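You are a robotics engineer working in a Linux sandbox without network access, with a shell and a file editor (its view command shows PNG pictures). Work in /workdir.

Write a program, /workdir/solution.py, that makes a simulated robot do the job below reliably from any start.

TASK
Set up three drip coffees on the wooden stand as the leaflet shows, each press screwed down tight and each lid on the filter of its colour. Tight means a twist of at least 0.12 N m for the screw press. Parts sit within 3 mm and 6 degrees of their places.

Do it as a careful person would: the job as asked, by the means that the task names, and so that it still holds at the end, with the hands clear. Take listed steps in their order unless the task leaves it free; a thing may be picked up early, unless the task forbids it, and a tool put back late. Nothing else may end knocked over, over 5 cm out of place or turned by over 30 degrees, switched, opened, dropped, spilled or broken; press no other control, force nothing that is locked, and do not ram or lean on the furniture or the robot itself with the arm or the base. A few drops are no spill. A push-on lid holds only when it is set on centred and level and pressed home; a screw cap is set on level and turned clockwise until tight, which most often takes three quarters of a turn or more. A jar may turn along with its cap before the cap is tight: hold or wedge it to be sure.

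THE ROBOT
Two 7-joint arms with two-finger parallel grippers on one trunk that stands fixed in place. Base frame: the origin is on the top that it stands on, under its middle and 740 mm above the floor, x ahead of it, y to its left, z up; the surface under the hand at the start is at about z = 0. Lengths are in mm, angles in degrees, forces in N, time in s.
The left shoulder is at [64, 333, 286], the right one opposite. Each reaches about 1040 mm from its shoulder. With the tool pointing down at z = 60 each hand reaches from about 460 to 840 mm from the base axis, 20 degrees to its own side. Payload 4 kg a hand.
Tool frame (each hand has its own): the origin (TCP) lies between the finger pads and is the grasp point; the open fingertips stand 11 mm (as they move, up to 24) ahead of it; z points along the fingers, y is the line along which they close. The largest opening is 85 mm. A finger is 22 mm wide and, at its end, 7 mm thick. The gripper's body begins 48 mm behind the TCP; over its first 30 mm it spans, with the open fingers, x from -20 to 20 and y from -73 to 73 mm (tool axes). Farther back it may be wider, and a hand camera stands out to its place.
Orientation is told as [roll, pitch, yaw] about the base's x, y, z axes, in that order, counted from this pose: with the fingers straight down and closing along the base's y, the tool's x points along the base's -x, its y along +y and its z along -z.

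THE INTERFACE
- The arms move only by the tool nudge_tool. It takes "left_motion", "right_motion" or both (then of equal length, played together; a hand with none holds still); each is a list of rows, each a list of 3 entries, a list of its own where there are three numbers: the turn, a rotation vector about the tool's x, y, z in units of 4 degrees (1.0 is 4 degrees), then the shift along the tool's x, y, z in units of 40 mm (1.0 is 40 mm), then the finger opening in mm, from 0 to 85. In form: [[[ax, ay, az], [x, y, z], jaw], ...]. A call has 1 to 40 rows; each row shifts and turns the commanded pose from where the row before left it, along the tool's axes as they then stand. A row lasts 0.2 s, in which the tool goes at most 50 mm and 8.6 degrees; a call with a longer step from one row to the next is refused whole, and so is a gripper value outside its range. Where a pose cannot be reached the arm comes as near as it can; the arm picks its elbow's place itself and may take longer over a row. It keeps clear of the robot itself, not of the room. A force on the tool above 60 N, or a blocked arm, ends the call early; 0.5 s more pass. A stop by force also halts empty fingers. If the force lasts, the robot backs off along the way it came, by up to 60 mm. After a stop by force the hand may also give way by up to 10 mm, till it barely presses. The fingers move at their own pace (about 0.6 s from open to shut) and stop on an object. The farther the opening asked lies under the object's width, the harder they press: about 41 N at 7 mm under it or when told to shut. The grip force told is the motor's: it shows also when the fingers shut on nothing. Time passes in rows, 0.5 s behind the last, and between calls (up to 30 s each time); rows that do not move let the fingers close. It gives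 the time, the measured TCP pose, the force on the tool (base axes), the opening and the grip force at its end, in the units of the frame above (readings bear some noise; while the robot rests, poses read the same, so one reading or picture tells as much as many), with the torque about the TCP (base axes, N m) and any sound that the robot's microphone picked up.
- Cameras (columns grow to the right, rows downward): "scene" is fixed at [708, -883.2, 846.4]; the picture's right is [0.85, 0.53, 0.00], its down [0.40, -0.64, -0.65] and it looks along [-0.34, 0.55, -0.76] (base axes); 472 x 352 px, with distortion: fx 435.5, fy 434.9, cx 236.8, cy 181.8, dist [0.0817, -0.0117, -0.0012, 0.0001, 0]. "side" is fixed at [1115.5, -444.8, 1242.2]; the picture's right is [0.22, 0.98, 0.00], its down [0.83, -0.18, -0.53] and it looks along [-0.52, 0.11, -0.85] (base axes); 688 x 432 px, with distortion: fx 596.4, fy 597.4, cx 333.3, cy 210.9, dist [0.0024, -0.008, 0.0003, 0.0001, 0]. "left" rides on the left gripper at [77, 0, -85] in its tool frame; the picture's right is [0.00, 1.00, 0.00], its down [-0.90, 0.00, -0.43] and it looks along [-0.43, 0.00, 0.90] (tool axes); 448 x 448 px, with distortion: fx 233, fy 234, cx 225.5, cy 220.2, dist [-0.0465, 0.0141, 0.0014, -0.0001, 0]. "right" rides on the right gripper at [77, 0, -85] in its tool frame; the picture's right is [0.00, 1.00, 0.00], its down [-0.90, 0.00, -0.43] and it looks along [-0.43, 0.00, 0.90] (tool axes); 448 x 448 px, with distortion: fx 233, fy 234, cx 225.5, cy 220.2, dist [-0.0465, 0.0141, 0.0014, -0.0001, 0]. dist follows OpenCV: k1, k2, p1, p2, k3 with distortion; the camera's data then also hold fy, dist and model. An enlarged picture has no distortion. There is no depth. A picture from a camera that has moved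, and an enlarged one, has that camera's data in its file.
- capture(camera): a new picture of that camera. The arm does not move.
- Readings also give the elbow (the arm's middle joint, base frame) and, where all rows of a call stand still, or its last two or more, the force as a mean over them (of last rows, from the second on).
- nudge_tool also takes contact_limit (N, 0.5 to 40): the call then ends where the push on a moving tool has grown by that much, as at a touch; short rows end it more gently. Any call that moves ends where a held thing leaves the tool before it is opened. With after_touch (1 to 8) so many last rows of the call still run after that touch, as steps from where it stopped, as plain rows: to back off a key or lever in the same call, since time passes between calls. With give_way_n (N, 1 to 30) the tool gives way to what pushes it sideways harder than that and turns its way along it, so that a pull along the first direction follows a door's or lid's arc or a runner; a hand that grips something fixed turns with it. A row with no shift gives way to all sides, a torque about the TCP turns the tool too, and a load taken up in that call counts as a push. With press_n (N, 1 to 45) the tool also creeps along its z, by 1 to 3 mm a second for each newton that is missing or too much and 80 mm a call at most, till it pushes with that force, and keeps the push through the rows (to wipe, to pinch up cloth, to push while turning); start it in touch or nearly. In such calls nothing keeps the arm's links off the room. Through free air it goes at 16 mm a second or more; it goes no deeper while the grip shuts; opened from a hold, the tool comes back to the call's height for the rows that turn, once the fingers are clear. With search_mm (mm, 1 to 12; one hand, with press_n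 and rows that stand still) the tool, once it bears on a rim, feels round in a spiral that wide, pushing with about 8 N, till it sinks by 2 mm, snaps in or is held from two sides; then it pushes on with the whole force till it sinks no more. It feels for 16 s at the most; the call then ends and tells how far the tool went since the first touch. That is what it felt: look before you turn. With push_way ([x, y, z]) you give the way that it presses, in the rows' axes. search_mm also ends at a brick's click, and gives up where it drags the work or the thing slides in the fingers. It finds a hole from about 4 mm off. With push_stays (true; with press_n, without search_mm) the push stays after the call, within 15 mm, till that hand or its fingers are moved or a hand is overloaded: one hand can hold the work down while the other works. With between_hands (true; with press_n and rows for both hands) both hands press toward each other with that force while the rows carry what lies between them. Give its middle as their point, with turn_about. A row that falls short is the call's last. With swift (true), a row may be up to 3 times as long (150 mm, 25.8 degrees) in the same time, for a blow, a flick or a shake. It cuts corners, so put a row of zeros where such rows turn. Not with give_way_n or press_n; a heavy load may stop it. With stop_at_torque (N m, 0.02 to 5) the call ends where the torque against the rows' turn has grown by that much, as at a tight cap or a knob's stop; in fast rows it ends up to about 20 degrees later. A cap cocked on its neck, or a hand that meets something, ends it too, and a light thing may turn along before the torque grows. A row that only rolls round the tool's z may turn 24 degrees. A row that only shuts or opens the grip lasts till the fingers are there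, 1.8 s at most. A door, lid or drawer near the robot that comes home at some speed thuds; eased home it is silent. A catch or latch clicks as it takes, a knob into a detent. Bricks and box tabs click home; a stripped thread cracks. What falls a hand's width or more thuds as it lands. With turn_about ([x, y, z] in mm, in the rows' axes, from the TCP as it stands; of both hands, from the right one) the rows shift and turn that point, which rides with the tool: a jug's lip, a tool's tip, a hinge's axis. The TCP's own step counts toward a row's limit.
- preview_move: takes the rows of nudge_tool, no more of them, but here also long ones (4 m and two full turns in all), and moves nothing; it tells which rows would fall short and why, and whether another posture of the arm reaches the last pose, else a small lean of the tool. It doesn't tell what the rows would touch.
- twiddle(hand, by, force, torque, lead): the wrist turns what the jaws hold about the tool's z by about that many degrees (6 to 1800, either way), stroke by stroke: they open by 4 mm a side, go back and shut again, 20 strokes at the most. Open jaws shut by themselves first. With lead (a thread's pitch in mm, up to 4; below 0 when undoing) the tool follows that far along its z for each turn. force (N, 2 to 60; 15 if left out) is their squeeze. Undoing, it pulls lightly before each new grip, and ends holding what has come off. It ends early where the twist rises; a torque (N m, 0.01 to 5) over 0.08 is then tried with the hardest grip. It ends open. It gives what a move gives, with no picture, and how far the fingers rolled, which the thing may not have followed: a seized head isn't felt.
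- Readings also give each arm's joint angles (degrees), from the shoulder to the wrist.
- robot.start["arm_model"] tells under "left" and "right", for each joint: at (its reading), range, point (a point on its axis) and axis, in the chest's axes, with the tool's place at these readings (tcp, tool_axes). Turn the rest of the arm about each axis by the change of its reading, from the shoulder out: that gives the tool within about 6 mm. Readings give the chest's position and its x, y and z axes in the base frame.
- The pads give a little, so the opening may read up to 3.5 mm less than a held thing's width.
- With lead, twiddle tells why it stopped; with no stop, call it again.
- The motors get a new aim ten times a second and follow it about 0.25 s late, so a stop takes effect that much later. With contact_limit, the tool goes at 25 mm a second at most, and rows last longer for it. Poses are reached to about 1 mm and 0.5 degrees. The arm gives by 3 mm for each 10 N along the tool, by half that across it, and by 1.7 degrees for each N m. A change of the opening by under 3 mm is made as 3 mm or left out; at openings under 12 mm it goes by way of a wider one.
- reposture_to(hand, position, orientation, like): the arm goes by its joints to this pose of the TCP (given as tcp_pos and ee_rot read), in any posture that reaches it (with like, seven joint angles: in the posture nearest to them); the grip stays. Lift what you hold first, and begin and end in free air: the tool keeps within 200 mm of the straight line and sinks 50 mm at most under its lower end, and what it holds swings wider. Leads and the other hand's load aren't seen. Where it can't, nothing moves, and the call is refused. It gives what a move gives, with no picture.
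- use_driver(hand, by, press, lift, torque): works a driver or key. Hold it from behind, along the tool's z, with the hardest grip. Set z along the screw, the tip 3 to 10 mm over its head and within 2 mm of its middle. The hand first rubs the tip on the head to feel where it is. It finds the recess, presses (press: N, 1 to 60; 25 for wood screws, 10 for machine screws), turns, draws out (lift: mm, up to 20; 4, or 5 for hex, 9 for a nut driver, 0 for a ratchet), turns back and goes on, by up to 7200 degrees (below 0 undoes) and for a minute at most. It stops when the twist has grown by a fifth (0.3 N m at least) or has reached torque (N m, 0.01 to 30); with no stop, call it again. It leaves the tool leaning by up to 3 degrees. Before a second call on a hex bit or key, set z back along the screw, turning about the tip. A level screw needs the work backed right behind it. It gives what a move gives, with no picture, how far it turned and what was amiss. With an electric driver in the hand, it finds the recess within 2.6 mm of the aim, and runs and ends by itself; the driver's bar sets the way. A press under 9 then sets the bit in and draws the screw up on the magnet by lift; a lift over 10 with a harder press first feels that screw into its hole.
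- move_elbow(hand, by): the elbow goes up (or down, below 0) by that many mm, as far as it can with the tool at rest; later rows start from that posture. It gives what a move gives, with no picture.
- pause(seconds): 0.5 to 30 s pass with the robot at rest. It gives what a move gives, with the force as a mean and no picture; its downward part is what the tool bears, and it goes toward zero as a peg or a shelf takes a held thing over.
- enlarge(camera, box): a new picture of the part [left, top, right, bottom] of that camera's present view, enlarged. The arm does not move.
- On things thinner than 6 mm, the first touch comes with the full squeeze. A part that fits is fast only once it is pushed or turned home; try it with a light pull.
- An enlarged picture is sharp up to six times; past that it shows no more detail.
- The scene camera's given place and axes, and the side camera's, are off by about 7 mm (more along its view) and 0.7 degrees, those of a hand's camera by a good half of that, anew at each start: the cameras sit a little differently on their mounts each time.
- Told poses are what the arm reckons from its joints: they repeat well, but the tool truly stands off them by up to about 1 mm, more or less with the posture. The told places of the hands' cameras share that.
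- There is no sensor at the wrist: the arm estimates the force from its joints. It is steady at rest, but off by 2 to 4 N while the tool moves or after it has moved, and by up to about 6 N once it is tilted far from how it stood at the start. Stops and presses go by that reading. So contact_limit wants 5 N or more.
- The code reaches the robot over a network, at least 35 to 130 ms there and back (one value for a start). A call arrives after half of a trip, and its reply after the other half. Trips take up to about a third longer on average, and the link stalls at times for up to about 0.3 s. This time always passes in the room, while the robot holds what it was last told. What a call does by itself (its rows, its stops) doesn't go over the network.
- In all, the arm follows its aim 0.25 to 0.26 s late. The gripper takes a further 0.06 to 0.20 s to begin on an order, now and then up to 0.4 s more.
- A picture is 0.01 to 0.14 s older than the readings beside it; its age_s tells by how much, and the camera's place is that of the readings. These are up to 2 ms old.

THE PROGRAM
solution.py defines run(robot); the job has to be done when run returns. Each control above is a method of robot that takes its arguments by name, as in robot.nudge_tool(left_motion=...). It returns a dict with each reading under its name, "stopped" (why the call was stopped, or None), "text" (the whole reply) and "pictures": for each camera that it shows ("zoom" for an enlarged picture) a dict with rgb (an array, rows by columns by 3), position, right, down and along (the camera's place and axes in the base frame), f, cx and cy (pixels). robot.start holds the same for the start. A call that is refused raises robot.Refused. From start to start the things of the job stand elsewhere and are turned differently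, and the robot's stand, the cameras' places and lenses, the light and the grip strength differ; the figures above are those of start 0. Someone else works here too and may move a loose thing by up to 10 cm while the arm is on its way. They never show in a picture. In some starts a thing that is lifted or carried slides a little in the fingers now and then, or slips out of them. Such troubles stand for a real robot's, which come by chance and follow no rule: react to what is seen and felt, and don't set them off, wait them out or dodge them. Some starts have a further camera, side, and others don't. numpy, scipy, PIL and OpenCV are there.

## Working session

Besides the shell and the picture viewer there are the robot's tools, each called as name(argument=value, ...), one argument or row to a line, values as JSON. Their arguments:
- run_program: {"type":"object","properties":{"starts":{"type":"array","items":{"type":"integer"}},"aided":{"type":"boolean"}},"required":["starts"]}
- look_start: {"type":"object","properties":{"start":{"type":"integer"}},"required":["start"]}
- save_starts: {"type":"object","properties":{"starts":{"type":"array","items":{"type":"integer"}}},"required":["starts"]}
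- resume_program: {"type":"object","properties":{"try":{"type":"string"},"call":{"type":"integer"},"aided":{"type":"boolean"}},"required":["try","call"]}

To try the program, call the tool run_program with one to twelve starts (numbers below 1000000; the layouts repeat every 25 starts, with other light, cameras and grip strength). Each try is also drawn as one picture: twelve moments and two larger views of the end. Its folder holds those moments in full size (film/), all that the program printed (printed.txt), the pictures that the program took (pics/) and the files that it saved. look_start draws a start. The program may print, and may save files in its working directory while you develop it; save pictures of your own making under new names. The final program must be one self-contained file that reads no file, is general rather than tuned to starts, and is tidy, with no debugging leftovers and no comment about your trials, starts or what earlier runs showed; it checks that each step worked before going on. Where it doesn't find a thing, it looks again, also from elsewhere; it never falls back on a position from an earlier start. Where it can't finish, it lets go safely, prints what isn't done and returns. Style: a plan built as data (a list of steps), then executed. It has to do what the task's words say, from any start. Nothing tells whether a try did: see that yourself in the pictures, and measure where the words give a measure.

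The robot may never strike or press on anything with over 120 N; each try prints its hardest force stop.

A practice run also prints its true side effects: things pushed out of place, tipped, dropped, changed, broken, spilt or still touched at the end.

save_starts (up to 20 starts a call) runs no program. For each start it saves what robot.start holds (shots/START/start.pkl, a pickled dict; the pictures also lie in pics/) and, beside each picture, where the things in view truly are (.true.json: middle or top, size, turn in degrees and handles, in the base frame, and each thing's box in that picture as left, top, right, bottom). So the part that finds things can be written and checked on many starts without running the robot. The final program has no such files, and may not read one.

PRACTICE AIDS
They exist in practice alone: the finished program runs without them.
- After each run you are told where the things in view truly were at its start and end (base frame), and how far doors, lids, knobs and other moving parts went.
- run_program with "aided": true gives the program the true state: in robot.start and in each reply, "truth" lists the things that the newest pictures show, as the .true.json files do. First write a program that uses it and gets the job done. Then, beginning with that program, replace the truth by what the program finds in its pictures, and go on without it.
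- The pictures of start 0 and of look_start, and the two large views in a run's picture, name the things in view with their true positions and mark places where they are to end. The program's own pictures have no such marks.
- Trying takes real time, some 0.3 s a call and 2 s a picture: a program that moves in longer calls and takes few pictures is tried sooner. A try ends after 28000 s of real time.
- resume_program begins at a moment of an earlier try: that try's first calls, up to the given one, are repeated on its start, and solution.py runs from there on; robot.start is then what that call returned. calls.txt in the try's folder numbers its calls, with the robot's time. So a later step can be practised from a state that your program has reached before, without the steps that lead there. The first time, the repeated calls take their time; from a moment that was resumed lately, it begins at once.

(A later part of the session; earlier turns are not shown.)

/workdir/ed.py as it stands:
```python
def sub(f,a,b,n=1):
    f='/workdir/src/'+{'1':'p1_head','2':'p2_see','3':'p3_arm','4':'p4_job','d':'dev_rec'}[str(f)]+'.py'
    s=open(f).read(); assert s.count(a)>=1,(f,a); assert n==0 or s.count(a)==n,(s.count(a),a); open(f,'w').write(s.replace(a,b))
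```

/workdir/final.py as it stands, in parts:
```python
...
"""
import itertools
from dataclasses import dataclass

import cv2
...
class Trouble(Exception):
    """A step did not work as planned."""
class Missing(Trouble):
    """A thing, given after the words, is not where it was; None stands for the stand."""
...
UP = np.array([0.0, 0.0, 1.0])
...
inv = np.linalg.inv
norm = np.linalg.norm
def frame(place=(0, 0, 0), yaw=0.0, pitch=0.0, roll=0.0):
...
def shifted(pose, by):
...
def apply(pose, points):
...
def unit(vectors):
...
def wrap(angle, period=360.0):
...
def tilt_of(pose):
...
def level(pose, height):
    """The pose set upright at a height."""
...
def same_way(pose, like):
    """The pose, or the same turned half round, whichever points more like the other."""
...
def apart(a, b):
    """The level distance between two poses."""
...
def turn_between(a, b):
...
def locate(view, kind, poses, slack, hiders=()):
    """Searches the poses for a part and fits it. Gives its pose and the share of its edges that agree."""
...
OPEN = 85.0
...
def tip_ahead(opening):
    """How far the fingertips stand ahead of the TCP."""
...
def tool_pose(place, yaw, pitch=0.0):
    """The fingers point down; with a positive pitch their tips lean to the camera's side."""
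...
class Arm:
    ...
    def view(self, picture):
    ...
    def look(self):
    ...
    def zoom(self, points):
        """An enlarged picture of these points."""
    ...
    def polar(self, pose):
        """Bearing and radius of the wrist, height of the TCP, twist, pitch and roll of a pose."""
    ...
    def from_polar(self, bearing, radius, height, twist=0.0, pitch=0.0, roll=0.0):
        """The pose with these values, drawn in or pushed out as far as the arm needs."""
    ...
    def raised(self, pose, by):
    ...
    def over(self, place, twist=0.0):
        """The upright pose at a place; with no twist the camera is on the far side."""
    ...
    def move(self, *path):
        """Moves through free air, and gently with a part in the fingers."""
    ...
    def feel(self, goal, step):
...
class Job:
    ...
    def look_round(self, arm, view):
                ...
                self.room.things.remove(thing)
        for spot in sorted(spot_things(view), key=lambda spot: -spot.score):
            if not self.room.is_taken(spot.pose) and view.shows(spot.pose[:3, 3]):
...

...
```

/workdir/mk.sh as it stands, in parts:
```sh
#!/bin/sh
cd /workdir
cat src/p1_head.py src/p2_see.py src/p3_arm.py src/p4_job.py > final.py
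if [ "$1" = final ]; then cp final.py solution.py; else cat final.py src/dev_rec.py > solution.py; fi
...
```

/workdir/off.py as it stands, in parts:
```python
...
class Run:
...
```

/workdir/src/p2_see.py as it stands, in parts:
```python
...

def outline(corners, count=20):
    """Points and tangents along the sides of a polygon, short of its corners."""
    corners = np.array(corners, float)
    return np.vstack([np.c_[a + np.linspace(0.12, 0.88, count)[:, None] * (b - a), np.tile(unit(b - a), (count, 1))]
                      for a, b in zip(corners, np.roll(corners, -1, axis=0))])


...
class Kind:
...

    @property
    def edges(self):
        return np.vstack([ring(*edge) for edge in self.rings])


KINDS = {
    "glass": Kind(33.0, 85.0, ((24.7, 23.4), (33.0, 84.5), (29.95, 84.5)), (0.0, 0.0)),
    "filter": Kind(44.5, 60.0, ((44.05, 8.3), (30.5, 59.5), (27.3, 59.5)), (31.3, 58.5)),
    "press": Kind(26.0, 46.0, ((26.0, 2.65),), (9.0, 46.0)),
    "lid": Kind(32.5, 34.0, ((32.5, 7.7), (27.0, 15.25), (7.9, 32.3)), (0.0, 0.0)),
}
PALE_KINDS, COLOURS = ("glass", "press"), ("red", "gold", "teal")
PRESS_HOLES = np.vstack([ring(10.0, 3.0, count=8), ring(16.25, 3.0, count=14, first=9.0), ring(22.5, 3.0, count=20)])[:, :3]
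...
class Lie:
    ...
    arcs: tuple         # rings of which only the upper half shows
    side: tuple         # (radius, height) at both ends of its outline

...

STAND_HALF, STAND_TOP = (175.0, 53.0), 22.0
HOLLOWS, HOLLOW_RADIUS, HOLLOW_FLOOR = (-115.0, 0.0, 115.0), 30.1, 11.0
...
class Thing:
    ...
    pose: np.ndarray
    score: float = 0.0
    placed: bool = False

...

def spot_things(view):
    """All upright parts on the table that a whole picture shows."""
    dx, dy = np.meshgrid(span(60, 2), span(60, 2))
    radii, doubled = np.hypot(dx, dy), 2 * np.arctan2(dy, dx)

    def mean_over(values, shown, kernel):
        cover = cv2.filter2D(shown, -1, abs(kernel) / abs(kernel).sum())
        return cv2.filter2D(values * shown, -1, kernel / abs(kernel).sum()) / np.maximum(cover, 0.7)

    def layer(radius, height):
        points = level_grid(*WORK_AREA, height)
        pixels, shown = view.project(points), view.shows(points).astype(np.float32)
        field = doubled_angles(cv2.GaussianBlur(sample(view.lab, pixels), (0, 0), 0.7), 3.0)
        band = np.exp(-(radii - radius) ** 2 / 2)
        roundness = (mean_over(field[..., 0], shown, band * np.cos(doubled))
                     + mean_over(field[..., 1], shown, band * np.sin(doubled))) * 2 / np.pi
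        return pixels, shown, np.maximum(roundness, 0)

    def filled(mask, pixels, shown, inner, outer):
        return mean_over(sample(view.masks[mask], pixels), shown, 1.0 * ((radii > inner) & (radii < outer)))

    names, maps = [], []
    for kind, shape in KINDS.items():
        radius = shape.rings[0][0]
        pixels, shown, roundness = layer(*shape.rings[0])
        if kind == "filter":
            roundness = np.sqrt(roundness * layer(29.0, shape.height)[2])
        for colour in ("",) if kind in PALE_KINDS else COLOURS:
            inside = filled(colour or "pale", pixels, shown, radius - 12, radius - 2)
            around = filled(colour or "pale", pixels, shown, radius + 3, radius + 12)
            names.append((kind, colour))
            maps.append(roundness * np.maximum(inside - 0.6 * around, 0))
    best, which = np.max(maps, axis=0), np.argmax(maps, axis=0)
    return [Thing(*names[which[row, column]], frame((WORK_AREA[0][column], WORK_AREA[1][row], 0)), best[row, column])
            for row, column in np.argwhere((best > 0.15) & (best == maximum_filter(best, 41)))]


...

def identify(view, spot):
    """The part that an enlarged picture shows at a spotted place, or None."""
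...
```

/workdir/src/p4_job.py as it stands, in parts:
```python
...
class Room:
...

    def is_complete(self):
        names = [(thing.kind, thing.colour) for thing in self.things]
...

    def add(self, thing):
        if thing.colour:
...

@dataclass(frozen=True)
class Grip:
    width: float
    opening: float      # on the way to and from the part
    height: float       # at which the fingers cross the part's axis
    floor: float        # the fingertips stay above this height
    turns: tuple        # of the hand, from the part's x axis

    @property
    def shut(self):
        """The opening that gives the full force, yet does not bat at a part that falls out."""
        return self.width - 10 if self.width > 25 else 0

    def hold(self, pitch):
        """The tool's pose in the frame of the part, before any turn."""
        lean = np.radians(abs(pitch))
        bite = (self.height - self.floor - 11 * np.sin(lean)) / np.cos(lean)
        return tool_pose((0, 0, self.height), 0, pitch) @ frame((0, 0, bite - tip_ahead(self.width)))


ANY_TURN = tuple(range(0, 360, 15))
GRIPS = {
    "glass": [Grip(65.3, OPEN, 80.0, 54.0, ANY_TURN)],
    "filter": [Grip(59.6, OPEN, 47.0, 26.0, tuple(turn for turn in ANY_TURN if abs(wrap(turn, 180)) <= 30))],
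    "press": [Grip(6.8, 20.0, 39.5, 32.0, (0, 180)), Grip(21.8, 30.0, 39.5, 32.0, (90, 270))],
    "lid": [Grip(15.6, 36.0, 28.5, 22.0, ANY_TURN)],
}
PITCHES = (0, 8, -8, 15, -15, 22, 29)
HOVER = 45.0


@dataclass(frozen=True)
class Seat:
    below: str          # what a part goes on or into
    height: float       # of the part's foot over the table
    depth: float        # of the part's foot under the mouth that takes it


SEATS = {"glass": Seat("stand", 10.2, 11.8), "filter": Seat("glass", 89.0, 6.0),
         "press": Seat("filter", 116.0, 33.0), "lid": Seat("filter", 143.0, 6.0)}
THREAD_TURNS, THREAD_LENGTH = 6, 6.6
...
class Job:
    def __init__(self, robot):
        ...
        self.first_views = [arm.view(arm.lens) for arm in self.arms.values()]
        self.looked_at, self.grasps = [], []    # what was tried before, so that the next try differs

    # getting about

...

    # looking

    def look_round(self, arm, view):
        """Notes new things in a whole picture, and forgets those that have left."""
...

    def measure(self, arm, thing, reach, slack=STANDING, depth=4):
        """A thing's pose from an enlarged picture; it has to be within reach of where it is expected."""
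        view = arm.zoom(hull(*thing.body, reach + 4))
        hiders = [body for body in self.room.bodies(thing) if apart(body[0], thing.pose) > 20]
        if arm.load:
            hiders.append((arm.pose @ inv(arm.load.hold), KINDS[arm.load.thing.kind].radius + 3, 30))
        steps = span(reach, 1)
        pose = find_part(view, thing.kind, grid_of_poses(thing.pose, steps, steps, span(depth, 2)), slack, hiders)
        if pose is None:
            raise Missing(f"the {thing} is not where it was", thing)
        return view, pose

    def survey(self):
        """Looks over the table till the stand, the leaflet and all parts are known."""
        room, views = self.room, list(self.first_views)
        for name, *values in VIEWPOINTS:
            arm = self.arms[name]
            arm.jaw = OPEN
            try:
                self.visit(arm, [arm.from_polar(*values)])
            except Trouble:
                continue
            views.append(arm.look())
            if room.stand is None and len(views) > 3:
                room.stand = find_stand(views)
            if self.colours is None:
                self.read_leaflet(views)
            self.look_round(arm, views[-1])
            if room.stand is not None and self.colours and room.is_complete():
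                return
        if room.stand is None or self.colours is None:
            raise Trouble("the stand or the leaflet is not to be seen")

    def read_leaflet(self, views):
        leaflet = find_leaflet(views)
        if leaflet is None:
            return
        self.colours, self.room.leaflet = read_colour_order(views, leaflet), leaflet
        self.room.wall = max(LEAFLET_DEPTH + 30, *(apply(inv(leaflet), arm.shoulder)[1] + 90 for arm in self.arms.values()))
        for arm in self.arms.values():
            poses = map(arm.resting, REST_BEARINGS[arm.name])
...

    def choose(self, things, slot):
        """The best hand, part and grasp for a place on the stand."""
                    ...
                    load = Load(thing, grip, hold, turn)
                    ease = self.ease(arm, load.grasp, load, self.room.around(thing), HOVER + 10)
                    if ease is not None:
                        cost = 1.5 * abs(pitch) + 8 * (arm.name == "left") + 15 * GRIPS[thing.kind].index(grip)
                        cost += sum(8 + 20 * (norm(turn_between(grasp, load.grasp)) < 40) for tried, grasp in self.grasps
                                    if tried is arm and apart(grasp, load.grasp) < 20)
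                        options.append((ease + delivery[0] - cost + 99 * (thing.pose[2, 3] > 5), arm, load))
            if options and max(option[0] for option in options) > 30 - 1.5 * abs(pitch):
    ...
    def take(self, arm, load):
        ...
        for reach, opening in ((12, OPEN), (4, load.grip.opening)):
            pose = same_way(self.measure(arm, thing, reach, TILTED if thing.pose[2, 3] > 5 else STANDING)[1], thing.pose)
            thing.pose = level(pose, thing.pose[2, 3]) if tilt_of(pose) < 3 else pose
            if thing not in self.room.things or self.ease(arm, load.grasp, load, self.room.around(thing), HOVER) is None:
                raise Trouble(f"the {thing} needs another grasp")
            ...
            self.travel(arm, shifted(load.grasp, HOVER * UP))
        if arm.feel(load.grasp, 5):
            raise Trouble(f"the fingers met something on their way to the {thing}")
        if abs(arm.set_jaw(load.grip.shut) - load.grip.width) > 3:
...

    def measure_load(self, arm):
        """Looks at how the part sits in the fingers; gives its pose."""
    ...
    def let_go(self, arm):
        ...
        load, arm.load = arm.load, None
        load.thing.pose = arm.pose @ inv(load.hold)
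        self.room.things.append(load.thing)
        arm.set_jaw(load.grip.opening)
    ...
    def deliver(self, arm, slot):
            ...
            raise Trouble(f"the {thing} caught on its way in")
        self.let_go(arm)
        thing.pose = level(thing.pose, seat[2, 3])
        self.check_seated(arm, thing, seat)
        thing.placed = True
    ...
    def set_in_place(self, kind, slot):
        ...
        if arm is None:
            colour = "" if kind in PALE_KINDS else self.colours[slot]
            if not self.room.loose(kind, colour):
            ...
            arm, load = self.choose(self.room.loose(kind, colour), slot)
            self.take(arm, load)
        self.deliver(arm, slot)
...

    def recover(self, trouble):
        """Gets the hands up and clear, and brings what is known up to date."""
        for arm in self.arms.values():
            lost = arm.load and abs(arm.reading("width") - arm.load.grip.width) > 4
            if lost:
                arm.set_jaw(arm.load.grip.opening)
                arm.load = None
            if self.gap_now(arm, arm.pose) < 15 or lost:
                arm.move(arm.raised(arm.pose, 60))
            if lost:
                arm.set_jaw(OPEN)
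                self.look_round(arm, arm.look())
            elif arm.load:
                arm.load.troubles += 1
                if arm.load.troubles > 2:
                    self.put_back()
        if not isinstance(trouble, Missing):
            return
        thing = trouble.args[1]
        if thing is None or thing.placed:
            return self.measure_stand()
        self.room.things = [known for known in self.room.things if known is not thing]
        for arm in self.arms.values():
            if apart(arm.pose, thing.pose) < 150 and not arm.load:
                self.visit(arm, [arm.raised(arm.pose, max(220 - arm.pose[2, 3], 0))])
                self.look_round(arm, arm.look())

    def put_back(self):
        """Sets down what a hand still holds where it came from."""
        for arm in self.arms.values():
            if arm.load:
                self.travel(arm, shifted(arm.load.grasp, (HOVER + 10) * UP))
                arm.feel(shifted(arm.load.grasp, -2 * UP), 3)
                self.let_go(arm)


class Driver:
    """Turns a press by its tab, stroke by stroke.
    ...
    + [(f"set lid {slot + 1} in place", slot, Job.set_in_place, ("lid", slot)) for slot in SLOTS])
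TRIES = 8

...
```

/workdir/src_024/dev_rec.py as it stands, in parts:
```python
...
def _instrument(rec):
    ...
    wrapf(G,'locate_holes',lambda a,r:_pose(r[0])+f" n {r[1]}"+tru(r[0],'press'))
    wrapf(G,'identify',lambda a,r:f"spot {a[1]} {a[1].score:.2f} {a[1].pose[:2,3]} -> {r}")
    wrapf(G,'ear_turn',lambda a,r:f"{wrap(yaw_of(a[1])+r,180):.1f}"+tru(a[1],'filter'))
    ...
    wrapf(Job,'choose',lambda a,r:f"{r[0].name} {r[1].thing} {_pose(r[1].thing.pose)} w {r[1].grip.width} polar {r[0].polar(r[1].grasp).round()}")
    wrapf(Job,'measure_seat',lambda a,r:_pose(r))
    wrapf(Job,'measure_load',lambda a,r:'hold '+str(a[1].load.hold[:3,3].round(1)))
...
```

```bash
cd /workdir && python3 - <<'E'
from ed import sub
sub(2,'''def outline(corners, count=20):
    """Points and tangents along the sides of a polygon, short of its corners."""
    corners = np.array(corners, float)
    return np.vstack([np.c_[a + np.linspace(0.12, 0.88, count)[:, None] * (b - a), np.tile(unit(b - a), (count, 1))]
                      for a, b in zip(corners, np.roll(corners, -1, axis=0))])
''','''def stroke(a, b, count=20):
    """Points and tangents along a line, short of its ends."""
    way = np.subtract(b, a)
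    return np.c_[a + np.linspace(0.12, 0.88, count)[:, None] * way, np.tile(unit(way), (count, 1))]


def outline(corners):
    return np.vstack([stroke(a, b) for a, b in zip(corners, corners[1:] + corners[:1])])
''')
s=open('src/p2_see.py').read()
a=s.index('    side: tuple         # (radius, height) at both'); b=s.index('STAND_HALF, STAND_TOP = ')
s=s[:a]+'''    sides: tuple        # (radius, height) at both ends of each straight piece of its outline

    @property
    def edges(self):
        return np.vstack([ring(*edge, count=40) for edge in self.rings]
                         + [ring(*edge, count=40)[11:30] for edge in self.arcs]
                         + [stroke((0, side * a[0], a[1]), (0, side * b[0], b[1])) for a, b in self.sides for side in (-1, 1)])


LIES = {
    "glass": Lie(86.0, 30.0, ((33.0, 84.5),), ((24.7, 23.4), (23.6, 8.0), (27.1, 0.0)), (((27.3, 0), (33.0, 85)),)),
    "filter": Lie(105.0, 37.5, ((44.4, 6.0),), ((44.4, 8.3), (30.5, 59.5), (28.0, 0.0)), (((29.0, 12), (30.0, 45)),)),
    "press": Lie(112.0, 16.0, ((26.0, 0.0),), ((26.0, 3.0),), (((5.8, 10), (5.8, 30)),)),
    "lid": Lie(136.0, 18.0, ((32.5, 6.0), (26.5, 0.0), (24.3, 0.0)), (), ()),
}

'''+s[b:]
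open('src/p2_see.py','w').write(s)
sub(2,'''    @property
    def body(self):
        """The cylinder round it."""
        return self.pose, KINDS[self.kind].radius, KINDS[self.kind].height
''','''    @property
    def fallen(self):
        return tilt_of(self.pose) > 60

    @property
    def body(self):
        """The upright cylinder round it."""
        radius, height = KINDS[self.kind].radius, KINDS[self.kind].height
        if self.fallen:
            return level(self.pose @ frame((0, 0, height / 2)), 0), np.hypot(radius, height / 2), 2 * radius
        return self.pose, radius, height
''')
sub(2,'''def spot_things(view):
    """All upright parts on the table that a whole picture shows."""
    dx, dy = np.meshgrid(span(60, 2), span(60, 2))
    radii, doubled = np.hypot(dx, dy), 2 * np.arctan2(dy, dx)

    def mean_over(values, shown, kernel):
        cover = cv2.filter2D(shown, -1, abs(kernel) / abs(kernel).sum())
        return cv2.filter2D(values * shown, -1, kernel / abs(kernel).sum()) / np.maximum(cover, 0.7)

    def layer(radius, height):
        points = level_grid(*WORK_AREA, height)
        pixels, shown = view.project(points), view.shows(points).astype(np.float32)
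        field = doubled_angles(cv2.GaussianBlur(sample(view.lab, pixels), (0, 0), 0.7), 3.0)
        band = np.exp(-(radii - radius) ** 2 / 2)
        roundness = (mean_over(field[..., 0], shown, band * np.cos(doubled))
                     + mean_over(field[..., 1], shown, band * np.sin(doubled))) * 2 / np.pi
        return pixels, shown, np.maximum(roundness, 0)

    def filled(mask, pixels, shown, inner, outer):
        return mean_over(sample(view.masks[mask], pixels), shown, 1.0 * ((radii > inner) & (radii < outer)))

    names, maps = [], []
    for kind, shape in KINDS.items():
        radius = shape.rings[0][0]
        pixels, shown, roundness = layer(*shape.rings[0])
        if kind == "filter":
            roundness = np.sqrt(roundness * layer(29.0, shape.height)[2])
        for colour in ("",) if kind in PALE_KINDS else COLOURS:
            inside = filled(colour or "pale", pixels, shown, radius - 12, radius - 2)
            around = filled(colour or "pale", pixels, shown, radius + 3, radius + 12)
            names.append((kind, colour))
            maps.append(roundness * np.maximum(inside - 0.6 * around, 0))
    best, which = np.max(maps, axis=0), np.argmax(maps, axis=0)
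    return [Thing(*names[which[row, column]], frame((WORK_AREA[0][column], WORK_AREA[1][row], 0)), best[row, column])
            for row, column in np.argwhere((best > 0.15) & (best == maximum_filter(best, 41)))]
''','''class Layer:
    """A picture laid out on a level plane over the work area."""
    OFFSETS = level_grid(span(60, 2), span(60, 2), 0)
    RADII, DOUBLED = norm(OFFSETS, axis=2), 2 * np.arctan2(OFFSETS[..., 1], OFFSETS[..., 0])

    def __init__(self, view, height):
        points = level_grid(*WORK_AREA, height)
        self.view, self.pixels, self.shown = view, view.project(points), view.shows(points).astype(np.float32)

    def mean_over(self, values, kernel):
        cover = cv2.filter2D(self.shown, -1, abs(kernel) / abs(kernel).sum())
        return cv2.filter2D(values * self.shown, -1, kernel / abs(kernel).sum()) / np.maximum(cover, 0.7)

    def roundness(self, radius):
        """How well the edges run along a circle round each point."""
        field = doubled_angles(cv2.GaussianBlur(sample(self.view.lab, self.pixels), (0, 0), 0.7), 3.0)
        band = np.exp(-(self.RADII - radius) ** 2 / 2)
        return np.maximum(self.mean_over(field[..., 0], band * np.cos(self.DOUBLED))
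                          + self.mean_over(field[..., 1], band * np.sin(self.DOUBLED)), 0) * 2 / np.pi

    def filled(self, mask, inner, outer):
        """How much of a band round each point is of a material."""
        return self.mean_over(sample(self.view.masks[mask], self.pixels), 1.0 * ((self.RADII >= inner) & (self.RADII < outer)))


def peaks(score, least):
    """The cells and places of the work area where a score is highest, the best first."""
    cells = map(tuple, np.argwhere((score > least) & (score == maximum_filter(score, 41))))
    return [(cell, frame((WORK_AREA[0][cell[1]], WORK_AREA[1][cell[0]], 0))) for cell in sorted(cells, key=lambda cell: -score[cell])]


def spot_things(view):
    """All upright parts on the table that a whole picture shows, the plainest first."""
    names, maps = [], []
    for kind, shape in KINDS.items():
        radius, height = shape.rings[0]
        layer = Layer(view, height)
        roundness = layer.roundness(radius)
        if kind == "filter":
            roundness = np.sqrt(roundness * Layer(view, shape.height).roundness(29.0))
        for colour in ("",) if kind in PALE_KINDS else COLOURS:
            inside = layer.filled(colour or "pale", radius - 12, radius - 2)
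            around = layer.filled(colour or "pale", radius + 3, radius + 12)
            names.append((kind, colour))
            maps.append(roundness * np.maximum(inside - 0.6 * around, 0))
    which = np.argmax(maps, axis=0)
    return [Thing(*names[which[cell]], pose) for cell, pose in peaks(np.max(maps, axis=0), 0.15)]


def spot_patches(view, kind, colour):
    """The places on the table where a whole picture shows a lone patch of a part's material."""
    layer, mask = Layer(view, LIES[kind].middle), colour or "pale"
    score = (layer.filled(mask, 0, 16) - layer.filled(mask, 48, 60)) * layer.filled("table", 48, 60)
    return [pose for _, pose in peaks(score, 0.15)]
''')
sub(2,'''    score: float = 0.0
''','')
sub(4,'''        for spot in sorted(spot_things(view), key=lambda spot: -spot.score):''','''        for spot in spot_things(view):''')
sub(2,'''def identify(view, spot):''','''def find_fallen(view, kind, colour, place):
    """A part that lies on its side near a place, from a picture taken straight above; None if there is none."""
    lie, half = LIES[kind], KINDS[kind].height / 2
    lying = frame((0, 0, lie.middle), pitch=lie.tilt) @ frame((0, 0, -half))
    edges = np.c_[apply(lying, lie.edges[:, :3]), lie.edges[:, 3:] @ lying[:3, :3].T]
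    pose = best_match(view, edges[::2], grid_of_poses(place, span(42, 3), span(42, 3), yaw=range(0, 360, 6)), 1.5)
    pose = best_match(view, edges, grid_of_poses(pose, span(4, 1), span(4, 1), yaw=span(8, 2)), 0.6)
    pose, agreement = fit_edges(view, edges, pose, np.array([20.0, 20.0, 2.0, 0.5, 3.0, 10.0]))
    pose = pose @ lying
    coloured = view.look_up(colour or "pale", apply(pose, [(0, 0, height) for height in range(10, 22)])).mean()
    return pose if agreement > 0.45 and coloured > 0.5 else None


def identify(view, spot):''')
sub('d',"""{a[1].score:.2f} ""","")
E
./mk.sh; cat > tmp/fallen.py <<'E'
import sys,time; sys.path.insert(0,'/workdir')
from off import *
import final
np.set_printoptions(precision=1,suppress=True)
fe=final.fit_edges; last={}
def spy(*a,**k):
    r=fe(*a,**k); last['r']=r; last['e']=a[1]; return r
final.fit_edges=spy
ims=[]; rng=np.random.default_rng(0)
for d in sys.argv[1:]:
    R=Run(d); n=0
    for i in R.zooms():
        v=R.view(i)
        for t in v.truth:
            if t['tilt']>60 and norm(v.project(np.array(t['centre']))-224)<90 and norm((v.pose[:3,3]-t['centre'])[:2])<70 and n<9:
                k=kind_of(t['name']); c='' if k in PALE_KINDS else t['name'].split()[0]; t0=time.time()
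                p=find_fallen(v,k,c,frame((*(t['centre'][:2]+rng.uniform(-25,25,2)),0))); n+=1
                P,a=last['r']
                print(d,i,t['name'],t['centre'],t['tilt'],'agree %.2f'%a,None if p is None else (apply(p,[0,0,KINDS[k].height/2]),round(tilt_of(p))),'%.1fs'%(time.time()-t0))
                ims.append(cv2.resize(draw(v,[(apply(P,last['e'][:,:3]),(0,0,255))],1),(380,380)))
sheet(ims[:16],4)
E
python3 tmp/fallen.py 025_start26 025_start2 025_start8 024_start9
```

```text
025_start26 110 gold filter lid [682.0, -447.0, 18.0] 136 agree 0.58 (array([ 682.7, -447.1,   16.7]), 137) 0.6s
025_start26 114 gold filter lid [682.0, -447.0, 18.0] 136 agree 0.54 (array([ 682.3, -447. ,   17.1]), 138) 0.5s
025_start26 118 gold filter lid [682.0, -447.0, 18.0] 136 agree 0.60 (array([ 682.8, -447.3,   16.6]), 137) 0.5s
025_start2 102 screw press [726.0, -449.0, 18.0] 109 agree 0.97 (array([ 726.1, -449.6,   18. ]), 109) 0.5s
025_start2 106 screw press [726.0, -449.0, 18.0] 109 agree 0.77 (array([ 724.6, -450.3,   19.1]), 112) 0.5s
025_start2 110 screw press [726.0, -449.0, 18.0] 109 agree 0.76 (array([ 725.4, -450.1,   19. ]), 111) 0.5s
025_start8 84 screw press [760.0, -280.0, 18.0] 109 agree 0.98 (array([ 759.8, -280.3,   17. ]), 109) 0.5s
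025_start8 88 screw press [760.0, -280.0, 18.0] 109 agree 0.95 (array([ 759.9, -280.2,   16.7]), 109) 0.5s
025_start8 92 screw press [760.0, -280.0, 18.0] 109 agree 0.75 (array([ 759.5, -280.8,   18.8]), 111) 0.6s
```

```bash
cd /workdir && python3 - <<'E'
from ed import sub
s=open('src/p4_job.py').read()
def rep(a,b,new,incl=False):
    global s
    i=s.index(a); j=s.index(b,i); s=s[:i]+new+s[j:]
rep('    def is_complete(self):','    def add(self, thing):','')
rep('@dataclass(frozen=True)\nclass Grip:','PITCHES = ','''@dataclass(frozen=True)
class Grip:
    """A grip from above."""
    width: float
    opening: float      # on the way to and from the part
    height: float       # at which the fingers cross the part's axis
    bite: float         # how far the fingertips reach past that
    turns: tuple        # of the hand, from the part's x axis

    @property
    def shut(self):
        """The opening that gives the full force, yet does not bat at a part that falls out."""
        return self.width - 10 if self.width > 25 else 0

    def reach(self, lean):
        """The bite of leaning fingers, whose corners go no lower than upright ones."""
        return (self.bite - 11 * np.sin(lean)) / np.cos(lean)

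    def hold(self, pitch):
        """The tool's pose in the frame of the part, before any turn."""
        ahead = self.reach(np.radians(abs(pitch))) - tip_ahead(self.width)
        return tool_pose((0, 0, self.height), 0, pitch) @ frame((0, 0, ahead))


@dataclass(frozen=True)
class SideGrip(Grip):
    """A grip across a part that has fallen over."""
    tilts: tuple        # from which the part settles on its foot

    def reach(self, lean):
        return self.bite


ANY_TURN = tuple(range(0, 360, 15))
GRIPS = {
    "glass": [Grip(65.3, OPEN, 80.0, 26.0, ANY_TURN)],
    "filter": [Grip(59.6, OPEN, 47.0, 21.0, tuple(turn for turn in ANY_TURN if abs(wrap(turn, 180)) <= 30))],
    "press": [Grip(6.8, 20.0, 39.5, 7.5, (0, 180)), Grip(21.8, 30.0, 39.5, 7.5, (90, 270))],
    "lid": [Grip(15.6, 36.0, 28.5, 6.5, ANY_TURN)],
}
SIDE_GRIPS = {
    "glass": SideGrip(62.5, OPEN, 55.0, 14.0, (0, 180), (0,)),
    "filter": SideGrip(58.5, OPEN, 26.0, 10.0, (0, 180), (0, 12, 24)),
    "press": SideGrip(51.0, 72.0, 1.5, 8.0, (0, 180), (25, 35)),
    "lid": SideGrip(63.5, OPEN, 7.0, 8.0, (0, 180), (25, 35)),
}
''')
s=s.replace('''        self.looked_at, self.grasps = [], []    # what was tried before, so that the next try differs
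''','''        self.looked_at, self.grasps = [], []    # what was tried before, so that the next try differs
        self.vacated = []                       # places on the table that parts were taken from
''')
s=s.replace('''    # looking

''','''    def camera_over(self, place, twist=0):
        """Takes the camera of a hand that has room straight over the TCP's level at a place; gives that arm."""
        options = [(arm, arm.over(place, twist + turn) @ frame((-arm.mount[0, 3], 0, 0)))
                   for turn in (0, 45, -45, 90, -90) for arm in self.arms.values()]
        arm, pose = max(options, key=lambda option: min(self.gap(*option), 20))
        arm.jaw = OPEN
        self.visit(arm, [pose])
        return arm

    # looking

    def missing(self):
        """The kinds and colours of the parts whose place is not known."""
        things = self.room.things + [arm.load.thing for arm in self.arms.values() if arm.load]
        names = [(thing.kind, thing.colour) for thing in things]
        return ([(kind, "") for kind in PALE_KINDS if names.count((kind, "")) < len(HOLLOWS)]
                + [name for name in itertools.product(KINDS, COLOURS) if name[0] not in PALE_KINDS and name not in names])

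''')
rep('    def measure(self, arm, thing, reach','    def read_leaflet','''    def measure(self, arm, thing, reach, slack=STANDING, depth=4):
        """A thing's pose from an enlarged picture; it has to be within reach of where it is expected."""
        view = arm.zoom(hull(*thing.body, reach + 4))
        hiders = [body for body in self.room.bodies(thing) if apart(body[0], thing.pose) > 20]
        if arm.load:
            hiders.append((arm.pose @ inv(arm.load.hold), KINDS[arm.load.thing.kind].radius + 3, 30))
        if thing.astray_on_stand:
            pose = find_seated(view, thing.kind, thing.pose)
        else:
            steps = span(reach, 1)
            pose = find_part(view, thing.kind, grid_of_poses(thing.pose, steps, steps, span(depth, 2)), slack, hiders)
        if pose is None:
            raise Missing(f"the {thing} is not where it was", thing)
        return view, pose

    def tour(self, *places):
        """Yields arms with whole pictures, from over these places and then from all round the table."""
        for place, twist in itertools.product(places, (70, -70)):
            with suppress(Trouble):
                arm = self.camera_over(place * [1, 1, 0] + 280 * UP, twist)
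                yield arm, arm.look()
        for name, *values in VIEWPOINTS:
            arm = self.arms[name]
            arm.jaw = OPEN
            with suppress(Trouble):
                self.visit(arm, [arm.from_polar(*values)])
                yield arm, arm.look()

    def survey(self):
        """Looks over the table till the stand, the leaflet and all parts are known."""
        room, views = self.room, list(self.first_views)
        for arm, view in self.tour():
            views.append(view)
            if room.stand is None and len(views) > 3:
                room.stand = find_stand(views)
            if self.colours is None:
                self.read_leaflet(views)
            self.look_round(arm, view)
            if room.stand is not None and self.colours and not self.missing():
                return
        if room.stand is None or self.colours is None:
            raise Trouble("the stand or the leaflet is not to be seen")

    def search(self, *places):
        """Looks for the parts that have gone astray, standing or fallen, first near these places."""
        examined = []
        for count, (arm, view) in enumerate(self.tour(*places)):
            self.look_round(arm, view)
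            for kind, colour in self.missing():
                for patch in spot_patches(view, kind, colour):
                    point = apply(patch, [(0, 0, LIES[kind].middle)])
                    known = self.room.is_taken(patch) or any(behind(view, point, *body) for body in self.room.bodies())
                    if not known and (kind, colour) in self.missing() and all(apart(patch, old) > 30 for old in examined):
                        examined.append(patch)
                        with suppress(Trouble):
                            self.examine(kind, colour, patch)
            if count == 1:
                self.search_stand()
            if not self.missing():
                return

    def examine(self, kind, colour, place):
        """Looks from straight above whether a part lies on its side near a place."""
        arm = self.camera_over(place[:3, 3] + 170 * UP)
        pose = find_fallen(arm.zoom(hull(place, 85, 40)), kind, colour, place)
        if pose is None:
            self.look_round(arm, arm.look())
        else:
            self.room.add(Thing(kind, colour, pose))

    def search_stand(self):
        """Looks whether a lost part has landed in one of the places on the stand."""
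        for (kind, colour), (slot, stack) in itertools.product(self.missing(), enumerate(self.stacks)):
            if kind not in stack and SEATS[kind].below in ("stand", *stack) and (kind, colour) in self.missing():
                thing = Thing(kind, colour, self.seat_of(kind, slot))
                with suppress(Trouble):
                    arm = self.camera_over(thing.pose[:3, 3] + (KINDS[kind].height + 100) * UP)
                    thing.pose = self.measure(arm, thing, 6)[1]
                    self.room.add(thing)

''')
s=s.replace('''cost += sum(8 + 20 * (norm(turn_between(grasp, load.grasp)) < 40) for tried, grasp in self.grasps
                                    if tried is arm and apart(grasp, load.grasp) < 20)
                        options.append((ease + delivery[0] - cost + 99 * (thing.pose[2, 3] > 5), arm, load))''','''cost += self.tried_before(arm, load.grasp) - 99 * thing.astray_on_stand
                        options.append((ease + delivery[0] - cost, arm, load))''')
s=s.replace('''    def choose(self, things, slot):''','''    def tried_before(self, arm, grasp):
        """The cost of a grasp that is like earlier ones which came to nothing."""
        return sum(8 + 20 * (norm(turn_between(old, grasp)) < 40) for hand, old in self.grasps
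                   if hand is arm and apart(old, grasp) < 20)

    def choose(self, things, slot):''')
s=s.replace('''self.measure(arm, thing, reach, TILTED if thing.pose[2, 3] > 5 else STANDING)[1]''','''self.measure(arm, thing, reach)[1]''')
rep('        if arm.feel(load.grasp, 5):\n            raise Trouble(f"the fingers met something on their way to the {thing}")','    def measure_load','''        self.lift(arm, load)

    def lift(self, arm, load):
        """Sinks to a grasp from above it, grips the part and lifts it."""
        thing = load.thing
        if arm.feel(load.grasp, 5):
            raise Missing(f"the fingers met something on their way to the {thing}", thing)
        if abs(arm.set_jaw(load.grip.shut) - load.grip.width) > 3:
            arm.set_jaw(load.grip.opening)
            raise Missing(f"the fingers did not get the {thing}", thing)
        self.room.things.remove(thing)
        self.vacated += [] if thing.astray_on_stand else [thing.body[0][:3, 3] * [1, 1, 0]]
        arm.load = load
        arm.move(shifted(arm.aim, HOVER * UP))

    def choose_turn(self, thing):
        """The best hand and grasp for a fallen part, and the pose to set it down in."""
        grip, here, options = SIDE_GRIPS[thing.kind], thing.body[0][:3, 3], []
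        for arm, turn, pitch in itertools.product(self.arms.values(), grip.turns, range(30, 101, 10)):
            load = Load(thing, grip, grip.hold(pitch if turn else -pitch), turn)
            taking = self.ease(arm, load.grasp, load, [thing], HOVER)
            places = () if taking is None else (here, *self.vacated[-3:])
            for place, yaw, tilt in itertools.product(places, range(0, 360, 30), grip.tilts):
                pose = frame(place + 28 * np.sin(np.radians(tilt)) * UP, yaw, tilt) @ frame(yaw=turn)
                setting = self.ease(arm, shifted(pose @ load.hold, 12 * UP), load, [thing], HOVER)
                if setting is not None and self.room.clearance(np.array([[*place + 70 * UP, 60]]), [thing]) > 5:
                    cost = tilt / 5 + norm(place - here) / 30 + self.tried_before(arm, load.grasp)
                    options.append((taking + setting - cost, arm, load, pose))
        if not options:
            raise Trouble(f"no hand can stand the {thing} up")
        _, arm, load, pose = max(options, key=lambda option: option[0])
        self.grasps.append((arm, load.grasp))
        return arm, load, pose

    def stand_up(self, thing):
        """Takes a fallen part across its axis, turns it in the air and sets it on its foot."""
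        arm, load, pose = self.choose_turn(thing)
        arm.jaw = load.grip.opening
        self.visit(arm, [shifted(load.grasp, (HOVER + 20) * UP)])
        self.lift(arm, load)
        self.travel(arm, shifted(pose @ load.hold, 30 * UP))
        arm.feel(shifted(pose @ load.hold, -8 * UP), 3)
        thing.pose = level(pose, 0)
        self.let_go(arm)

''')
s=s.replace('''        load.thing.pose = arm.pose @ inv(load.hold)
        self.room.things.append(load.thing)''','''        self.room.things.append(load.thing)''')
s=s.replace('''        self.let_go(arm)
        thing.pose = level(thing.pose, seat[2, 3])
''','''        thing.pose = level(arm.pose @ inv(load.hold), seat[2, 3])
        self.let_go(arm)
''')
rep('''            colour = "" if kind in PALE_KINDS else self.colours[slot]''','''            self.take(arm, load)''','''            things = self.room.loose(kind, "" if kind in PALE_KINDS else self.colours[slot])
            if not things:
                raise Trouble(f"no loose {kind} is to be seen")
            for thing in (thing for thing in things if thing.fallen):
                self.stand_up(thing)
            arm, load = self.choose(things, slot)
''')
rep('    def recover(self, trouble):','class Driver:','''    def recover(self, trouble):
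        """Gets the hands up and clear, and brings what is known up to date."""
        places = []
        for arm in self.arms.values():
            lost = arm.load and abs(arm.set_jaw(arm.jaw) - arm.load.grip.width) > 4
            if lost:
                arm.set_jaw(arm.load.grip.opening)
                arm.load = None
                places.append(arm.pose[:3, 3])
            if lost or self.gap_now(arm, arm.pose) < 15:
                arm.move(arm.raised(arm.pose, 60))
            if arm.load:
                arm.load.troubles += 1
                if arm.load.troubles > 2 or arm.load.thing.fallen:
                    self.put_back()
        if isinstance(trouble, Missing):
            thing = trouble.args[1]
            if thing is None or thing.placed:
                self.measure_stand()
            else:
                self.room.things = [known for known in self.room.things if known is not thing]
                places.append(thing.pose[:3, 3])
        if self.colours and self.missing() and not any(arm.load for arm in self.arms.values()):
            self.search(*places)

    def put_back(self):
        """Sets down what a hand still holds where it came from."""
        for arm in self.arms.values():
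            if arm.load:
                self.travel(arm, shifted(arm.load.grasp, HOVER * UP))
                arm.feel(shifted(arm.load.grasp, -2 * UP), 3)
                self.let_go(arm)


''')
s=s.replace("load, self.room.around(thing), HOVER + 10)","load, self.room.around(thing), HOVER)")
s=s.replace("TRIES = 8","TRIES = 10")
open('src/p4_job.py','w').write(s)
sub(1,'import itertools\n','import itertools\nfrom contextlib import suppress\n')
sub(2,'''    @property
    def body(self):
        """The upright''','''    @property
    def astray_on_stand(self):
        return self.pose[2, 3] > 5 and not self.placed and not self.fallen

    @property
    def body(self):
        """The upright''')
sub('d','''    wrapf(Job,'measure_seat\'''','''    wrapf(G,'find_fallen',lambda a,r:f"{a[1]} at {a[3][:2,3]} "+('None' if r is None else _pose(r@frame((0,0,KINDS[a[1]].height/2)))+tru(r@frame((0,0,KINDS[a[1]].height/2)),a[1])))
    wrapf(Job,'choose_turn',lambda a,r:f"{r[0].name} {r[1].thing} polar {r[0].polar(r[1].grasp).round()} -> {r[0].polar(r[2]@r[1].hold).round()} {_pose(r[2])}")
    wrapf(Job,'measure_seat\'''')
E
./mk.sh; grep -n "is_complete" src/*.py
```

```text
(no output)
```

```bash
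cd /workdir && cat > exp_lay.py <<'E'

# ---- experiment: lay parts down, forget them, find them, stand them up
import random
def lay(job, kind, tilt):
    things=[t for t in job.room.things if t.kind==kind and not t.fallen and not getattr(t,'laid',0)]
    side=kind in('glass','filter'); grip=SIDE_GRIPS[kind] if side else GRIPS[kind][0]
    best=[]; random.shuffle(things)
    for thing in things:
      for arm in job.arms.values():
        for p in ((-45,45,-55,55) if side else (-29,29)):
            hold=grip.hold(p)
            turns=[(job.ease(arm,Load(thing,grip,hold,turn).grasp,Load(thing,grip,hold,turn),[thing],45),turn) for turn in GRIPS[kind][0].turns]
            turns=[t for t in turns if t[0] is not None]
            if not turns: continue
            e,turn=max(turns); load=Load(thing,grip,hold,turn)
            for yaw in range(0,360,30):
                z=LIES[kind].middle+(3 if side else 35)
                goal=frame((*thing.pose[:2,3],z),yaw,-np.sign(p)*tilt)@frame((0,0,-KINDS[kind].height/2))@hold
                g=job.ease(arm,goal,load,[thing],45)
                if g is not None: best.append((e+g+random.uniform(0,25),arm,load,goal))
      if best: break
    if not best: print('cannot lay',kind); return
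    _,arm,load,goal=max(best,key=lambda b:b[0]); thing=load.thing
    arm.jaw=OPEN
    job.visit(arm,[arm.over(thing.pose[:3,3]+170*UP,t) for t in (0,45,-45)])
    thing.pose=level(same_way(job.measure(arm,thing,12)[1],thing.pose),0)
    arm.jaw=grip.opening
    job.travel(arm,shifted(load.grasp,65*UP)); job.lift(arm,load)
    job.travel(arm,shifted(goal,40*UP)); arm.feel(goal,5)
    arm.set_jaw(OPEN); arm.load=None
    arm.move(shifted(arm.aim,80*UP))
    job.todo=(thing,arm.pose[:3,3])
def again(job,kind):
    if job.todo is None: return
    thing,place=job.todo
    if job.missing(): job.search(place)
    fallen=[t for t in job.room.things if t.fallen]
    print(kind,'missing',job.missing(),'fallen',[(str(t),t.body[0][:2,3].round()) for t in fallen])
    for t in fallen:
        job.stand_up(t); t.laid=1
        arm=job.camera_over(t.pose[:3,3]+170*UP); t.pose=level(job.measure(arm,t,12)[1],0)
        print('  stood up')
    job.todo=None
Job.todo=None
PLAN=PLAN[:3]+[st for i,a in enumerate([('glass',86),('filter',100),('press',88),('lid',112)]*2) for st in (('lay '+a[0],i,lay,a),('again '+a[0],i,again,a[:1]))]
TRIES=3
E
cat final.py exp_lay.py src/dev_rec.py > solution.py; cat > tmp/lidfp.py <<'E'
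import sys,time; sys.path.insert(0,'/workdir')
from off import *
import final
for d in sys.argv[1:]:
    R=Run(d); out=[]
    for i in R.zooms():
        v=R.view(i)
        if v.held: continue
        for t in v.truth:
            if kind_of(t['name'])=='filter' and t['centre'][2]>100 and norm(v.project(np.array(t['centre'])+[0,0,20])-224)<70:
                lid=any(kind_of(u['name'])=='lid' and norm(np.array(u['centre'][:2])-t['centre'][:2])<9 for u in v.truth)
                seat=frame((*t['centre'][:2],143)); p,a=locate(v,'lid',grid_of_poses(seat,span(6,1),span(6,1),span(4,2)),TILTED)
                out.append(f"{int(lid)}:{a:.2f}/{v.look_up('print',apply(p,ring(18,19)[:,:3])).mean():.2f}")
    print(d,*out)
E
python3 tmp/lidfp.py 024_start26 024_start8 024_start12
```

```text
024_start26 0:0.28/0.55 0:0.27/0.25 0:0.32/0.03 0:0.27/0.60 0:0.43/0.55 0:0.41/0.67 0:0.41/0.55 0:0.41/0.49 0:0.45/0.57 0:0.33/0.62 0:0.29/0.57 0:0.43/0.58 1:0.82/1.00 1:0.83/1.00 1:0.79/1.00
024_start8 0:0.28/0.70 0:0.32/0.30 0:0.28/0.06 0:0.37/0.65 0:0.28/0.62 0:0.42/0.65 0:0.36/0.59 0:0.26/0.62 0:0.21/0.65 0:0.26/0.58 0:0.28/0.60 0:0.39/0.65 1:0.83/1.00 1:0.80/1.00 1:0.79/1.00
024_start12 0:0.32/0.51 0:0.32/0.29 0:0.27/0.00 0:0.48/0.62 0:0.44/0.57 0:0.40/0.64 0:0.48/0.60 0:0.48/0.51 0:0.46/0.57 0:0.26/0.48 0:0.46/0.56 0:0.32/0.60 1:0.86/1.00 1:0.88/0.90 1:0.81/1.00
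```

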